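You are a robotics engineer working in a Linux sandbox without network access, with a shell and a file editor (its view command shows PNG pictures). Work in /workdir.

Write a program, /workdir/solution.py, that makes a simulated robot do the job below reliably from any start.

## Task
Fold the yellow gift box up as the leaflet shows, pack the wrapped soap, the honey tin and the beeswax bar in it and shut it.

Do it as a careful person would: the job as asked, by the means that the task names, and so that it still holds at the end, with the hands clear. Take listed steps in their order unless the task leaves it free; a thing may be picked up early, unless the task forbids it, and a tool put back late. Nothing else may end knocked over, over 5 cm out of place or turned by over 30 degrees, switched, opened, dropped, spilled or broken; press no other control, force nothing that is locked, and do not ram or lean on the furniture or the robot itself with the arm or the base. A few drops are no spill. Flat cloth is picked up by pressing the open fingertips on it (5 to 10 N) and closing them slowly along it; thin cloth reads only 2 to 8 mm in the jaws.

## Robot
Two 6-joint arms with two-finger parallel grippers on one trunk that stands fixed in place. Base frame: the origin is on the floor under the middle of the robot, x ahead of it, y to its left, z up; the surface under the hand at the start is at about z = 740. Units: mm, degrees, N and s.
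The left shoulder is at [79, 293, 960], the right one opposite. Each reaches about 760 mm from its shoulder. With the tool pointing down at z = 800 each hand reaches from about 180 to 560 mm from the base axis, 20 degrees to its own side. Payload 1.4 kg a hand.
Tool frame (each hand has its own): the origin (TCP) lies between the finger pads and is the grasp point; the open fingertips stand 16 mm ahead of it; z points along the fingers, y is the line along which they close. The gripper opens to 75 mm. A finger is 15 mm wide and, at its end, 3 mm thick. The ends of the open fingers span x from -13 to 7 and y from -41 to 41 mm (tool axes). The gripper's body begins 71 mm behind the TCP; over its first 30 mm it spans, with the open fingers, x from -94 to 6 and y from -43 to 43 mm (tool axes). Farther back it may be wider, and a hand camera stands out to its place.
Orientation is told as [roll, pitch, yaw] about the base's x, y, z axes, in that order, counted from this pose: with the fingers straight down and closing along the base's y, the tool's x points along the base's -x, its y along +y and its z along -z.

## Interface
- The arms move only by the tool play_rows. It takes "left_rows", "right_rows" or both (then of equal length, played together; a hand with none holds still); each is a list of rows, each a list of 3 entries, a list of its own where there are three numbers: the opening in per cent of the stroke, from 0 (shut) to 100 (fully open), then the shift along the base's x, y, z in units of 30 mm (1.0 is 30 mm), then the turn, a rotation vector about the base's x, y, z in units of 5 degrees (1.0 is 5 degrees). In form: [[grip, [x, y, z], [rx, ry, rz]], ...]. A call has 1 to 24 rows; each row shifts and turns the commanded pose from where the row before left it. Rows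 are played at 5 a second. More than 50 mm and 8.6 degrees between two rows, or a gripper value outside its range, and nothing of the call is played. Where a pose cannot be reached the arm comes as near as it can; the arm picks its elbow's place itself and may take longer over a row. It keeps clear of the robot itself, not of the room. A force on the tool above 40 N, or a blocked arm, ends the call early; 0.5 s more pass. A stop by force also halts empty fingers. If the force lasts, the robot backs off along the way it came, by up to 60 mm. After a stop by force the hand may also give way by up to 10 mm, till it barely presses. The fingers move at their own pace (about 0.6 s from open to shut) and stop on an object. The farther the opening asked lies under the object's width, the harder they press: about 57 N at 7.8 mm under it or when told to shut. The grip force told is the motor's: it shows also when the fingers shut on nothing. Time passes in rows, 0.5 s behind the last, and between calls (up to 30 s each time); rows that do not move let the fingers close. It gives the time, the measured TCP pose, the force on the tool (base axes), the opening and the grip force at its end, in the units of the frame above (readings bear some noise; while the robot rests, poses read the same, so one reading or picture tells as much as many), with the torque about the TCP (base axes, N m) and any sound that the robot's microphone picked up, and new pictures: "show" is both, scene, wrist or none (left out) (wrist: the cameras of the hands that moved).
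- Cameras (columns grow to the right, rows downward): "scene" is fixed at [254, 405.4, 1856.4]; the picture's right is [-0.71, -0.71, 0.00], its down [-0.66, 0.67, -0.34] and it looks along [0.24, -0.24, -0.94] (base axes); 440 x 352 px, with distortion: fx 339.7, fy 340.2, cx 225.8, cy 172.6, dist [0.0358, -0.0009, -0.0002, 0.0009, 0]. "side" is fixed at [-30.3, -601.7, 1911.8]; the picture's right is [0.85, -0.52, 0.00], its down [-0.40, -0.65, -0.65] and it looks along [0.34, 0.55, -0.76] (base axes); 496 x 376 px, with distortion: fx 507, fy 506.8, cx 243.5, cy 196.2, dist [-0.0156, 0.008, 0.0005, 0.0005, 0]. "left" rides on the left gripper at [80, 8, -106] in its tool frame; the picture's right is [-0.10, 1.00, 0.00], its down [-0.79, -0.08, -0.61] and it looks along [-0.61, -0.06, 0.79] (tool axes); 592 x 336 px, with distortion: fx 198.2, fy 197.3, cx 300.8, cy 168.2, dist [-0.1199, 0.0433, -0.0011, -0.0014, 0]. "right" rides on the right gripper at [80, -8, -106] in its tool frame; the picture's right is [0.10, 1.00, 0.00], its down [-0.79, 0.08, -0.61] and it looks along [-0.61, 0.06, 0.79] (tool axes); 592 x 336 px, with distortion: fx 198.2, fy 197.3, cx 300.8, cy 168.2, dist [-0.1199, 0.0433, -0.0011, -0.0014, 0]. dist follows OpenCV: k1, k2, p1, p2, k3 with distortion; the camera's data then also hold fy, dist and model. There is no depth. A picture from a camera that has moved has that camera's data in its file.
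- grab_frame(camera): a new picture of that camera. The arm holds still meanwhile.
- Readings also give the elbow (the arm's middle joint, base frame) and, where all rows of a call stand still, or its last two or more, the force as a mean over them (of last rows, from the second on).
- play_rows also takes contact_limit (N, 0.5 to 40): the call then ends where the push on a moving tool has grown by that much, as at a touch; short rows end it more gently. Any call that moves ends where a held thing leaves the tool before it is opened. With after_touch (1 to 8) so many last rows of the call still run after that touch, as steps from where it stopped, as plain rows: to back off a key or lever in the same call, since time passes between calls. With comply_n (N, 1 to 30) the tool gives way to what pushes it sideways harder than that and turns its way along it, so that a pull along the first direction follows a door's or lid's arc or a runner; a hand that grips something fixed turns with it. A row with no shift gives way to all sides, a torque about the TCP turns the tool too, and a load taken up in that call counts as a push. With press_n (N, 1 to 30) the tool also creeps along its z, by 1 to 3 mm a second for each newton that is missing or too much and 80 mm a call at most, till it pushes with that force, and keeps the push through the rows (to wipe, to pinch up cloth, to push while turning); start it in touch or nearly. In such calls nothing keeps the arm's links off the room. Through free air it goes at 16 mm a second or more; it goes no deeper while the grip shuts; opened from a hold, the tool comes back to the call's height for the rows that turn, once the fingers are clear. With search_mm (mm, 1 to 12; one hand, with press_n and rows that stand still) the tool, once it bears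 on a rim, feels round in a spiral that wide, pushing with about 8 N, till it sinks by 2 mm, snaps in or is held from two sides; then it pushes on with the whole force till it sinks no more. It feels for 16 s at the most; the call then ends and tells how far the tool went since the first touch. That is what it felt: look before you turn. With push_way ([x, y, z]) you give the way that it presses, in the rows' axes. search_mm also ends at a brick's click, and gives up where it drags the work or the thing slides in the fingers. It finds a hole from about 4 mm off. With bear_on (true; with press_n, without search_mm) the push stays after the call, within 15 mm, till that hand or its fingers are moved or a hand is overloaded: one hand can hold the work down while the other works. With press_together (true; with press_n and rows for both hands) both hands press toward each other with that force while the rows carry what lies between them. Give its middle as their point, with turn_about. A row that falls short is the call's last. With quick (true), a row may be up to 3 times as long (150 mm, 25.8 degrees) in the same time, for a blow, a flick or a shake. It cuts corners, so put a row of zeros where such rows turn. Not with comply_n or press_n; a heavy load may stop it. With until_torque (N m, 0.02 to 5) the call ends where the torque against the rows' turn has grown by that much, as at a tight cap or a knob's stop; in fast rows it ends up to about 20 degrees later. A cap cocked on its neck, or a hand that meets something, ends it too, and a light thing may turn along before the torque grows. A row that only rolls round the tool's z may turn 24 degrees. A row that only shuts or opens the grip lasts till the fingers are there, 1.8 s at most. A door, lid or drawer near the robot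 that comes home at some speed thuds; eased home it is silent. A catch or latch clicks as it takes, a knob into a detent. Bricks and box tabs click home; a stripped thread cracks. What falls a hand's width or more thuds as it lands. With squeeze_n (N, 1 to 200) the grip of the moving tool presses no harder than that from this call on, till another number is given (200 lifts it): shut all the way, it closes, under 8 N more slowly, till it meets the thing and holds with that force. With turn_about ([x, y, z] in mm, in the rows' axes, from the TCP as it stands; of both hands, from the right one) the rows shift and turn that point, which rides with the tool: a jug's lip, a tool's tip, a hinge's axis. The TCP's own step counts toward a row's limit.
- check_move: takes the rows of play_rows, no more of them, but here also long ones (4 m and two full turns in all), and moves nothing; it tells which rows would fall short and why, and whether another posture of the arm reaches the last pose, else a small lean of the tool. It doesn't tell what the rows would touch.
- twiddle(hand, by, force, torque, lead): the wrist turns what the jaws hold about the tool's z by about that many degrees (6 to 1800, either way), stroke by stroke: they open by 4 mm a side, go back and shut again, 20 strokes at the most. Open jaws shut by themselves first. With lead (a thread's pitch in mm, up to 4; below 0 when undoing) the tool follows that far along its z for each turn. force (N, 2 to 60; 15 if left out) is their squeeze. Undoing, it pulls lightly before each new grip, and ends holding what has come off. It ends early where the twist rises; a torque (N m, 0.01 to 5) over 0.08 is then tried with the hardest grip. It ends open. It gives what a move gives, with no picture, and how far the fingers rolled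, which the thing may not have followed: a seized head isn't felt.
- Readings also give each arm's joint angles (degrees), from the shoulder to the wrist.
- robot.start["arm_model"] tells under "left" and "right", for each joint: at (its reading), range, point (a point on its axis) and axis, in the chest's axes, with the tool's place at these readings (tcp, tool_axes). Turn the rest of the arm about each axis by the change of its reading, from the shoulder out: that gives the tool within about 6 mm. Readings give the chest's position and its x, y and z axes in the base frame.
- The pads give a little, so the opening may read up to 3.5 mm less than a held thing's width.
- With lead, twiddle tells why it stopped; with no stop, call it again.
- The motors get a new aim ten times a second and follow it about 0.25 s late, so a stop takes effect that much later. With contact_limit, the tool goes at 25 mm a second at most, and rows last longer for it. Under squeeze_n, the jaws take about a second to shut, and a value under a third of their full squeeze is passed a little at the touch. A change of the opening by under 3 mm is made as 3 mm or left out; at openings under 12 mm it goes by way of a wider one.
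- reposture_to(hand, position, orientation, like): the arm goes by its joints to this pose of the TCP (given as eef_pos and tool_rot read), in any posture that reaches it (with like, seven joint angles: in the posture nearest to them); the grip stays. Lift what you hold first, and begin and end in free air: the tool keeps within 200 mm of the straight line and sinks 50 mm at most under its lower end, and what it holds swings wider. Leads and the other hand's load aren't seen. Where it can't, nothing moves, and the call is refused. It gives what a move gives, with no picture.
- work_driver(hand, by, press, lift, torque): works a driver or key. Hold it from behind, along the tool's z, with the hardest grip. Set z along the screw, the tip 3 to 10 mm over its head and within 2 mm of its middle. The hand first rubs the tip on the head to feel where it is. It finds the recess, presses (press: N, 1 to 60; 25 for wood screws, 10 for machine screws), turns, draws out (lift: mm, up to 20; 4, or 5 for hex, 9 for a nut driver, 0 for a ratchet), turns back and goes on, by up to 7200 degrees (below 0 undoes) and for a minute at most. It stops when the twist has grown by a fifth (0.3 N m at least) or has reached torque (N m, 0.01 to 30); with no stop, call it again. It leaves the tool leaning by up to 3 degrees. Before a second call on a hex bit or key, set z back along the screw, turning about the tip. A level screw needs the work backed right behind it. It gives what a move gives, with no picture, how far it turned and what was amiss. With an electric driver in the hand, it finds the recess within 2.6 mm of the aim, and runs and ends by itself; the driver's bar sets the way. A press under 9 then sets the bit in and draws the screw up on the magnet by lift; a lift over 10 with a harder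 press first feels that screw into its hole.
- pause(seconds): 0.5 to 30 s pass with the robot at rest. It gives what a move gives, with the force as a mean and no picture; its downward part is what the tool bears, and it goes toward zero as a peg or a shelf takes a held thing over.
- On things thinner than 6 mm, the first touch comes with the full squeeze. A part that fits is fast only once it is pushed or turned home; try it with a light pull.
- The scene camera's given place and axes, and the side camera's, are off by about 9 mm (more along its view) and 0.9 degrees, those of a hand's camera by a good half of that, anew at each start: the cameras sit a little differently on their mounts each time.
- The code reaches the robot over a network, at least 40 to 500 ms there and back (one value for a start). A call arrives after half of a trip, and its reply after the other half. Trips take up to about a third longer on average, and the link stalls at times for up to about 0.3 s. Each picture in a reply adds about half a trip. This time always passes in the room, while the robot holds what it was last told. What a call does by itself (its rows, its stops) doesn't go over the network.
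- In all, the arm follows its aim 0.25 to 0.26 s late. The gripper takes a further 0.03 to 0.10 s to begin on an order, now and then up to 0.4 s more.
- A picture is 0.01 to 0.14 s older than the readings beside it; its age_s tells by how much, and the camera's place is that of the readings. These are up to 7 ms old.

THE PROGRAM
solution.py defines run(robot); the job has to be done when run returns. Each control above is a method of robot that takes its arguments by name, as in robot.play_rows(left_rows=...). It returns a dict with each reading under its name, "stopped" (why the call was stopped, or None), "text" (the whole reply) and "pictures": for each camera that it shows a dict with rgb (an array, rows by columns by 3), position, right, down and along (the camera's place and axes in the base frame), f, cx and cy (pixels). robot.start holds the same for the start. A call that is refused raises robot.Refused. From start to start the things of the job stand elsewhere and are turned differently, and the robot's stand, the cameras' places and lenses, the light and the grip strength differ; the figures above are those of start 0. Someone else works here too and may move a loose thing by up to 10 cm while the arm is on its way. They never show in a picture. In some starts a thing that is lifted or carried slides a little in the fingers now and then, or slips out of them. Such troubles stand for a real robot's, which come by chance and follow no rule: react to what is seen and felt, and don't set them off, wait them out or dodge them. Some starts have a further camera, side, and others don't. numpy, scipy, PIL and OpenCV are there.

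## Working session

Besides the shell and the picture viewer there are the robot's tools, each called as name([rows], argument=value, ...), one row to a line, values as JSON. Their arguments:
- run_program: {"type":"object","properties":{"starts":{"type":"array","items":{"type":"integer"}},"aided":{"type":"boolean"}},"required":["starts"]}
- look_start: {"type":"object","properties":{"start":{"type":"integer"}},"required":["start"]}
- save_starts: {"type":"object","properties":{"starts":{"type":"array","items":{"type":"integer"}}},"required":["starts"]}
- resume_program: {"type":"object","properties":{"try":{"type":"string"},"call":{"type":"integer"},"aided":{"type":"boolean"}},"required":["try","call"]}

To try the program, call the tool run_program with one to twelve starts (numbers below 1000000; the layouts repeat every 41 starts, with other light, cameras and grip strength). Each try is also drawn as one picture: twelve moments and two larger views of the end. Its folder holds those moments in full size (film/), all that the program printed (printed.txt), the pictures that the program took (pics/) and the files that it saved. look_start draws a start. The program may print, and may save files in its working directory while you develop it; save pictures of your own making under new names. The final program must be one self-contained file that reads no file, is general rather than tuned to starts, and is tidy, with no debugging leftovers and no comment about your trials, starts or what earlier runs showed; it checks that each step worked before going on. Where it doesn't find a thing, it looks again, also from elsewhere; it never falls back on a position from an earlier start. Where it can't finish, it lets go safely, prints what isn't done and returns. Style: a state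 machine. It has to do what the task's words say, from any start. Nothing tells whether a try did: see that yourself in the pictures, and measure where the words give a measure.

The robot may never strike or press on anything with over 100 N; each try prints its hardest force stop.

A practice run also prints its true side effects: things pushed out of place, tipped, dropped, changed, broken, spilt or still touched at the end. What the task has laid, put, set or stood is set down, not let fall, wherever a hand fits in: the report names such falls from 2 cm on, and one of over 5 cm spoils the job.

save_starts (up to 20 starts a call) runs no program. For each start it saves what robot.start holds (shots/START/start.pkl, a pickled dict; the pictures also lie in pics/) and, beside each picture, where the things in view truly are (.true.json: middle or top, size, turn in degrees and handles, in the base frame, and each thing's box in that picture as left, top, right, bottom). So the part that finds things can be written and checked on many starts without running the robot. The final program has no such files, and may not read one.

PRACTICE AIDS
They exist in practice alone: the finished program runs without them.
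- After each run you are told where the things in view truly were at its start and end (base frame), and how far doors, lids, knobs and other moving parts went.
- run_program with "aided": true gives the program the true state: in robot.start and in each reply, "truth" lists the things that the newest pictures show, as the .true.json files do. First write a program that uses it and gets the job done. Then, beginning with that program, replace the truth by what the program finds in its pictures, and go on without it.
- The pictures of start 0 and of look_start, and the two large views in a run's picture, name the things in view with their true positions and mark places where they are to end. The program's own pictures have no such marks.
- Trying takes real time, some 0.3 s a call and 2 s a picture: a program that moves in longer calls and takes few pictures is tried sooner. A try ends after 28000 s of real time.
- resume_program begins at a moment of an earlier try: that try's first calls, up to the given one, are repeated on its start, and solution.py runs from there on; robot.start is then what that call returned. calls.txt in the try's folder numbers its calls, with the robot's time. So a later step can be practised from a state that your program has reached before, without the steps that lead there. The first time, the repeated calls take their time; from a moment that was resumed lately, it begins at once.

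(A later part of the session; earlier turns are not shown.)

```bash
cd /workdir && wc -l src/*.py dev.py && cat mk.sh
```

```text
   338 src/a_geom.py
   475 src/b_vision.py
   415 src/c_motion.py
   333 src/d_ops.py
   886 src/e_job.py
    95 dev.py
  2542 total
#!/bin/bash
# ./mk.sh            final build;  ./mk.sh dev "CAP=200"   adds the logging harness
cat src/a_geom.py src/b_vision.py src/c_motion.py src/d_ops.py src/e_job.py > build.py
if [ "$1" = dev ]; then { cat build.py; echo; echo "CAP=1e9;TROUBLES=99;STOP_AT=();EXPERIMENT=None"; echo "$2"; cat dev.py; } > solution.py; else cp build.py solution.py; fi
python3 -m py_compile solution.py && wc -l solution.py
```

```bash
cd /workdir && sed -n 1,470p src/e_job.py
```

```text
# -------------------------------------------------------------------------- the state machine

class State(enum.Enum):
    SURVEY = "finding the blank"
    CALIBRATE = "measuring the arms against the blank"
    CREASE_FRONT = "creasing the front wall"
    RAISE_FRONT = "raising the front wall"
    RAISE_BACK = "raising the back wall"
    FOLD_EARS = "folding the ears in"
    CREASE_FLAP = "bending a side flap up"
    ROLL_WALL = "rolling a side wall in"
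    PACK = "packing"
    CREASE_TUCK = "folding the tuck flap"
    FOLD_WING = "folding a wing"
    SHUT_LID = "shutting the lid"
    PRESS_LID = "pressing the lid home"
    FINISH = "taking the hands away"
    DONE = "done"


GRIPS = {"flat": (grip_flat, [(0,), (-45,), (45,)]),
         "front": (grip_front, [(45, 0, -1), (50, -30, 1)]),
         "wall": (grip_wall, [(52,)])}
PARKED = {LEFT: vec(45, -10, 100, 80, 0, 0), RIGHT: vec(-25, -10, 100, 80, 0, 0)}
LATCHED = {"outer": 90, "top": 81, "inner": 99, "front ear": 89.5, "back ear": 89.5}
CURLED = {"outer": 48, "top": 56, "inner": 49, "front ear": 85, "back ear": 85}
CLAMP_HEIGHTS = (17, 28, 14, 28, 20)
PACKING_ORDER, PACK_HEIGHT = (WAX, SOAP, TIN), 115
LOOKOUTS = [(480, -280), (620, -130), (440, -20), (340, -200), (600, -420)]
CREASE_PEAKS = (52, 43, 34)
PUSHING_YAWS = (70, -100, 90, -120)
MOST_TRIES = 5
AMPLE = 12


def rest_after(peak):
    """The angle to which a crease springs back."""
    return 0.68 * peak - 12


def slants_for(angle):
    """The slants at which the fingers get under a front wall that stands so far up."""
    return (25, 16, 7)[:1 + (angle > 13) + (angle > 19)]


def bends_back(fold):
    """Whether anything but the table keeps a fold from going below zero."""
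    return fold.endswith(("ear", "wing", "lid", "tuck"))


class Job:
    def __init__(self, robot):
        self.belief = Belief()
        self.rig, self.planner = Rig(robot, self.belief), Planner(self.belief)
        self.first_views = [View(name, picture, robot.start) for name, picture in robot.start["pictures"].items()]
        self.views = []
        self.holds = {LEFT: None, RIGHT: None}      # the kind of hold that each hand has on the box
        self.engaged = set()                        # the hands that are not in free air
        self.load = None                            # the carrying hand, and how to put its good back
        self.spots = {}                             # where each good was last seen
        self.board = None
        self.surveyed = self.creased = self.finished = False
        self.calibrated, self.rolled, self.latched, self.packed = set(), set(), set(), set()
        self.tries = collections.Counter()

    # ------------------------------------------------------------------------- transitions

    def run(self):
        state, subject = self.next_state()
        while state is not State.DONE:
            self.tries[state, subject] += 1
            if self.tries[state, subject] > MOST_TRIES:
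                return self.give_up(state, subject)
            try:
                getattr(self, state.name.lower())(*[subject] * (subject is not None))
            except Shifted:
                self.tries[state, subject] -= 0.5
            except Trouble as trouble:
                print(f"Trouble in {state.value}: {trouble}")
                self.recover()
            state, subject = self.next_state()
        print("The box is folded, packed and shut.")

    def next_state(self):
        """The first step that the box, as last seen, still needs."""
        folds = self.belief.folds
        if not self.surveyed:
            return State.SURVEY, None
        for side in set(HAND) - self.calibrated:
            return State.CALIBRATE, side
        if folds["back"] < 40:
            if folds["front"] < 4 or not self.creased:
                return State.CREASE_FRONT, None
            if folds["front"] < 78:
                return State.RAISE_FRONT, None
            return State.RAISE_BACK, None
        loose = [side for side in (RIGHT, LEFT) if side not in self.latched]
        for side in loose:
            if side not in self.rolled and self.open_ears(side):
                return State.FOLD_EARS, side
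            if side not in self.rolled and folds[SIDE[side] + "outer"] < 17:
                return State.CREASE_FLAP, side
        for side in loose:
            return State.ROLL_WALL, side
        for good in PACKING_ORDER:
            if good not in self.packed:
                return State.PACK, good
        if folds["lid"] < 55:
            if folds["tuck"] < 62:
                return State.CREASE_TUCK, None
            for side in (RIGHT, LEFT):
                if folds[SIDE[side] + "wing"] < 82:
                    return State.FOLD_WING, side
            return State.SHUT_LID, None
        if folds["lid"] < 86:
            return State.PRESS_LID, None
        return (State.DONE if self.finished else State.FINISH), None

    def open_ears(self, side):
        return [wall for wall in ("front", "back") if self.belief.folds[f"{SIDE[side]}{wall} ear"] < 52]

    def recover(self):
        """Lets go of everything, takes the hands away and measures the whole box again."""
        for step in (self.put_back, self.back_out, self.park, self.look_again):
            try:
                step()
            except (Trouble, Shifted) as trouble:
                print(f"Trouble in recovering: {trouble}")

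    def give_up(self, state, subject):
        self.recover()
        subject = f" ({HAND.get(subject) or subject.name})" if subject else ""
        unpacked = ", ".join(good.name for good in GOODS if good not in self.packed) or "none"
        print(f"Not done: {state.value}{subject} keeps failing. Side walls latched: {len(self.latched)} of 2. "
              f"Goods not packed: {unpacked}. Lid at {self.belief.folds['lid']:.0f} of 90 degrees.")

    # ---------------------------------------------------------------------------- looking

    def look(self, sides=(), check=()):
        """Measures the box, above all the folds to check. Raises Shifted if it has been moved."""
        names = self.rig.fixed_cameras[:2 if check else 1] + [HAND[side] for side in sides]
        self.views = [self.rig.view(name) for name in names]
        belief, before = self.belief, self.belief.place
        mean, cov = belief.mean.copy(), belief.cov.copy()
        for turn, distance in ((0, 0), (24, 100), (60, 260)):
            if distance:
                belief.locate(self.views[0], turn, distance)
                belief.fit(self.views)
            for name in check:
                belief.sweep(self.views, name, np.arange(-42 if bends_back(name) else 0, 125, 6), 300)
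            if belief.fit(self.views):
                break
            belief.mean, belief.cov = mean.copy(), cov.copy()
        else:
            belief.loosen("place", (10, 10, 4))
            raise Trouble("the box does not look as expected")
        if not check and norm((belief.place - before) * (1, 1, 3)) > 22:
            raise Shifted("the box has been moved")

    def expect(self, sigma=6, **angles):
        """Notes what a step should have made of the folds, and that it may have moved the box."""
        for name in self.free_folds():
            self.belief.loosen(name, 3.5 if abs(self.belief[name][0]) > 10 else 1)
        for name, angle in angles.items():
            self.belief.reset(name, angle, sigma)
        self.belief.loosen("place", (3, 3, 1.5))

    def free_folds(self):
        fast = {SIDE[side] + name for side in self.latched for name in LATCHED}
        fast |= {SIDE[side] + name for side in self.rolled for name in CURLED if name != "outer"}
        fast |= {"front", "back"} if self.latched else set()
        return [name for name in FOLDS if name not in fast and "top" not in name]

    def look_again(self):
        if not self.surveyed or len(self.calibrated) < 2:
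            return
        self.belief.loosen("place", (10, 10, 5))
        self.look([LEFT, RIGHT], self.free_folds())

    def note_goods(self, views, goods=GOODS):
        """Notes where these views show the goods that lie outside the box."""
        card = placed(self.belief.place, np.vstack(panel_points(self.belief.folds, "cloud")))
        found = {}
        for good in goods:
            spots = [(misfit + bool(view.side), place) for view in views
                     for misfit, place in spot_good(good, view, self.belief.camera(view), TABLE + BOARD_SIZE[2])
                     if self.planner.clearance(placed(place, Z[None]), skip=("board", *GOODS)) > 25
                     and norm(card[card[:, 2] < TABLE + 30, :2] - place[:2]).min() > 15
                     and all(norm(place[:2] - other[:2]) > 30 for other in found.values())]
            if spots:
                found[good] = min(spots, key=lambda spot: spot[0])[1]
        for good, place in found.items():
            self.note_spot(good, place)
        return found

    def note_spot(self, good, place):
        self.spots[good] = place
        self.planner.set_solid(good, block(place, good.length, good.width, BOARD_SIZE[2] + good.height))

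    def forget(self, good):
        del self.planner.solids[good]
        return self.spots.pop(good)

    def note_room(self, views):
        """Notes the leaflet, the goods, their board, and how near the table surely reaches."""
        for view in views:
            corners = None if view.side else spot_leaflet(view, self.belief.camera(view))
            if corners is not None:
                self.planner.set_solid("leaflet", corners)
                break
        self.note_goods(views)
        known = [np.vstack(self.belief.rims())]
        self.board = spot_board(views[0], self.belief.camera(views[0]), list(self.spots.values()))
        if self.board is not None:
            known.append(block(self.board, *BOARD_SIZE))
            self.planner.set_solid("board", known[-1])
        self.planner.table_edge = np.vstack(known)[:, 0].min() - 20

    # ----------------------------------------------------------------------------- moving

    def follow(self, side, path, place=None):
        self.rig.follow({side: path}, self.belief.place if place is None else place)

    def arm_spheres(self, side, q=None):
        q = self.rig.joints(side) if q is None else q
        return self.belief.true_posture(side, q).spheres(self.rig.arms[side].gap)

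    def travel(self, side, q, gap=None):
        arm = self.rig.arms[side]
        gap = arm.gap if gap is None else gap
        load = 45 if self.load else 0
        width = self.rig.gap(side) if self.load else (gap + arm.gap) / 2
        self.rig.swing(side, self.planner.route(side, arm.aim, q, width, self.arm_spheres(-side), load), gap)

    def make_way(self, side, obstacles):
        """Draws a free arm back until it is well clear of these sets of spheres."""
        for share in (0, 0.35, 0.7, 1):
            q = self.rig.arms[side].aim
            q = q + share * (PARKED[side] - q)
            if self.holds[side] or min(apart(self.arm_spheres(side, q), s) for s in obstacles) > 55:
                break
        if share:
            self.travel(side, q)

    def go_to(self, side, path, place):
        """Brings a hand to the beginning of a path and the other one out of the way."""
        self.let_go(side)
        self.make_way(-side, [self.planner.spheres(side, move, place) for move in path])
        self.travel(side, joints_at(self.belief, side, path[0], place), path[0].gap)

    def begin(self, side, operation, *arguments):
        """Goes to where an operation begins, looks from there and returns its path as then seen."""
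        self.go_to(side, sided(operation, side, self.belief.folds, *arguments), self.belief.place)
        self.look([side])
        self.engaged.add(side)
        return sided(operation, side, self.belief.folds, *arguments)

    def end(self, side, *also, **angles):
        """After an operation: measures the folds that it should have made or may have changed."""
        self.engaged.discard(side)
        self.expect(**angles)
        self.look([side], [*angles, *also])

    def hold(self, side, kind, operation, *arguments):
        path = self.begin(side, operation, *arguments)
        self.follow(side, path.stage("start"))
        self.holds[side] = kind
        self.belief.loosen("place", (1.5, 1.5, 0.7))
        return path

    def held(self, side):
        return self.rig.goal(side, self.belief.place)

    def let_go(self, side):
        if self.holds[side]:
            self.holds[side] = None
            self.follow(side, release(self.held(side)))
            self.engaged.discard(side)
            self.belief.loosen("place", (2, 2, 1))

    def park(self):
        for side in sorted(HAND, key=lambda side: -self.rig.readings[HAND[side] + "_eef_pos"][2]):
            self.let_go(side)
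            self.travel(side, PARKED[side])

    def back_out(self):
        """Withdraws the hands from wherever a step has left them, one that holds the box last."""
        for side in sorted(self.engaged, key=lambda side: bool(self.holds[side])):
            try:
                self.withdraw(side)
            except Trouble as trouble:
                print(f"Trouble in withdrawing: {trouble}")
                self.rig.swing(side, [lifted(self.rig.joints(side), 70)], self.rig.arms[side].gap)
            self.holds[side] = None
            self.engaged.discard(side)
        for side in HAND:
            self.rig.resync(side)

    def withdraw(self, side):
        gap = self.rig.gap(side)
        pinching = self.rig.arms[side].gap < gap - 0.8 or self.holds[side] in ("front", "wall", "ear")
        self.rig.swing(side, [self.rig.joints(side)], min(gap + 24 * pinching, STROKE))
        start = self.rig.arms[side].goal.then(squeeze=FULL_SQUEEZE)
        ends = [start.then(start.point - length * start.axes[:, 2] + rise * Z)
                for length, rise in ((100, 10), (60, 50), (20, 80))]
        end = max(ends, key=lambda move: min(self.planner.leeway(side, move, ON_TABLE), 3))
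        self.follow(side, [start, end], ON_TABLE)

    def put_back(self):
        load, self.load = self.load, None
        if load and self.rig.gap(load[0]) > 10:
            side, path, place = load
            if side in self.engaged:
                start = self.rig.measured(side)
                self.follow(side, [start.then(vec(*start.point[:2], PACK_HEIGHT))], ON_TABLE)
            self.travel(side, joints_at(self.belief, side, path[0], place))
            self.follow(side, path, place)

    def carry(self, side, legs):
        """Slides the box, which this hand holds, through these places."""
        grip, start = self.held(side), self.belief.place
        way = np.vstack([np.linspace(a, b, 4)[1:] for a, b in zip([start, *legs], legs)])
        card = np.vstack(panel_points(self.belief.folds, "rim"))
        self.make_way(-side, [self.planner.spheres(side, grip, place) for place in way]
                      + [(placed(place, card), np.full(len(card), -25)) for place in way])

        def at(place, lift, force):
            axes, origin = table_frame(place)
            return grip.then(grip.point + lift * Z, stride=16).moved(axes, origin - TABLE * Z).then(force=force)

        if self.holds[side] == "flat":
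            # The fingertips only both bear on the card, and turn it, while they do not pull it.
            path = Path()
            for place, before in zip(way[2::3], [start, *legs]):
                pull = vec(*(place - before)[:2], 0)
                path += [at(vec(*before[:2], place[2]), 0, grip.force).then(dwell=0.4),
                         at(place, 0, grip.force + 7 * pull / (norm(pull) + 1)).then(dwell=0.4),
                         at(place, 0, grip.force).then(dwell=0.2)]
        else:
            path = Path(at(place, 1, 0 * Z) for place in way)
            path.append(at(way[-1], 0, grip.force[2] * Z).then(trim=2.5, expect=(0.8, 14)))
        self.belief.mean[self.belief.slots["place"]] = legs[-1]
        self.belief.loosen("place", (3, 3, 1.5))
        self.follow(side, path, ON_TABLE)

    def plan_station(self, side, kind, tasks, shapes, places):
        """(score, side, grip's arguments, places on the way) for each way this hand can bring the box."""
        operation, options = GRIPS[kind]
        if self.holds[side] == kind:
            grips = [(None, self.held(side))]
        else:
            paths = [(option, sided(operation, side, self.belief.folds, *option)) for option in options]
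            grips = [(option, path[-1]) for option, path in paths
                     if self.planner.comfort_here([Task(side, path)], footing=FOOTING * 0.3) > 0]
        plans = []
        for option, grip in grips:
            exit_ = Task(side, release(grip)[-1:])
            score, legs = self.planner.station(side, grip, [exit_, *tasks(grip)], shapes, places, kind == "flat")
            if legs is not None:
                plans.append((score, side, option, legs))
        return plans

    def station(self, holders, kind, tasks, shapes=(), liked=()):
        """Has one of the holders take the box and slide it to where `tasks(side, grip)` have room."""
        shapes = [self.belief.folds] + [{**self.belief.folds, **shape} for shape in shapes]
        for relayed, (attempt, places) in itertools.product((False, True), enumerate([*liked, PLACES, FINE_PLACES])):
            if relayed and not attempt:
                self.relay(holders, kind)
            plans = [plan for side in holders
                     for plan in self.plan_station(side, kind, functools.partial(tasks, side), shapes, places)]
            if plans:
                _, side, option, legs = max(plans, key=lambda plan: plan[0] + 2 * (plan[1] == holders[0]))
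                self.bring(side, kind, option, legs)
                return side
        raise Trouble("there is no place with room for this step")

    def relay(self, holders, kind):
        """Has the other hand slide the box to where a holder can take it."""
        operation, options = GRIPS[kind]
        plans = []
        for side, option in itertools.product(holders, options):
            task = Task(side, sided(operation, side, self.belief.folds, *option))
            plans += self.plan_station(-side, kind, lambda grip: [task], [self.belief.folds], PLACES)
        if plans:
            _, side, option, legs = max(plans, key=lambda plan: plan[0])
            self.bring(side, kind, option, legs)

    def bring(self, side, kind, option, legs):
        if option is not None:
            self.let_go(-side)
            self.hold(side, kind, GRIPS[kind][0], *option)
            if kind == "front":
                self.belief.reset("front", UPRIGHT - 1, 2)
        if legs:
            self.let_go(-side)
            self.carry(side, legs)

    def bear_down(self, side, force):
        self.follow(side, [self.held(side).then(force=-force * Z)])

    # ------------------------------------------------------------------------- the states

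    def survey(self):
        aside = vec(15 * (self.tries[State.SURVEY, None] - 1), 0, 0, 0, 0, 0)
        for side, arm in self.rig.arms.items():
            self.rig.swing(side, [lifted(arm.aim, 50), PARKED[side] + side * aside], STROKE)
        fixed = [self.rig.view(name) for name in self.rig.fixed_cameras]
        for view in fixed:
            self.belief.reset("place", (420, 150, 0), (300, 300, 90))
            self.belief.locate(view, 88, 300)
            if self.belief.fit([view]):
                break
        else:
            raise Trouble("the blank is not to be seen")
        self.note_room(fixed)
        self.surveyed = True

    def calibrate(self, side):
        """Photographs the flat blank from several postures, which tells the arm's errors."""
        shots = []
        for q, gap in zip(self.viewpoints(side), itertools.cycle((STROKE, 35, 10))):
            self.travel(side, q, gap)
            shots.append([self.rig.view("scene"), self.rig.view(HAND[side])])
        self.travel(side, PARKED[side])
        hand_views = [view for view in self.first_views if view.side == side] + [shot[1] for shot in shots]
        self.belief.fit_mount(side, hand_views)
        matches = 0
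        for self.views in shots:
            if not self.belief.fit(self.views[:1]):
                self.belief.locate(self.views[0], 48, 160)
            matches += self.belief.fit(self.views)
        if matches < len(shots) - 2:
            raise Trouble(f"the {HAND[side]} camera does not see the blank well")
        self.calibrated.add(side)
        if len(self.calibrated) == 2:
            self.views = [self.rig.view(name) for name in self.rig.fixed_cameras]
            self.belief.fit(self.views)
            self.note_room(self.views + [view for view in self.first_views if view.side == RIGHT])

    def viewpoints(self, side, count=6):
        """Unlike postures from which a hand's camera sees the blank, in a short order."""
        centre = vec(*self.belief.place[:2], TABLE)
        bearing = atan2(*(centre - shoulder_of(side))[1::-1])
        q = self.planner.random.uniform(np.r_[bearing - 35, LOWEST[1:] + 8], np.r_[bearing + 35, HIGHEST[1:] - 8], (40000, 6))
        arm = Posture(side, q)
        eye, sight = arm.tcp + arm.axes @ EYE, arm.axes @ SIGHT
        distance = norm(centre - eye)
        good = ((dot(centre - eye, sight) > 0.9 * distance) & (eye[:, 2] - TABLE > 0.55 * distance) & (distance > 200)
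                & (arm.axes[:, 2, 2] < -0.6) & (arm.tcp[:, 2] > TABLE + 60))
        q, distance = q[good], distance[good]
        spheres = Posture(side, q).spheres(STROKE)
        room = np.min([self.planner.clearance(*spheres), apart(spheres, self.arm_spheres(-side)) - 30,
                       (spheres[0][..., 2] - spheres[1]).min(-1) - TABLE, 6 * leeway(side, q)], 0)
        candidates = q[room > 45][np.argsort(distance[room > 45])[:max(30, (distance[room > 45] < 310).sum())]]
        if len(candidates) < count:
            raise Trouble("there is no room to look at the blank")
        chosen = [candidates[norm(candidates - self.rig.arms[side].aim).argmin()]]
        while len(chosen) < count:
            distances = norm((candidates[:, None] - chosen) * (2, 1, 1, 1, 1, 0.6)).min(1)
            chosen.append(candidates[np.argsort(distances)[int(0.85 * len(distances))]])
        orders = ([chosen[0], *rest] for rest in itertools.permutations(chosen[1:]))
        return min(orders, key=lambda order: np.abs(np.diff([*order, PARKED[side]], axis=0)).max(1).sum())

    def first_with_room(self, ways, footing=FOOTING):
        """Of (way, tasks) in the order of liking, the first with ample room here, or the best, or None."""
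        best = (-np.inf, None)
        for way, tasks in ways:
            best = max(best, (self.planner.comfort_here(tasks, footing=footing), way), key=lambda pair: pair[0])
```

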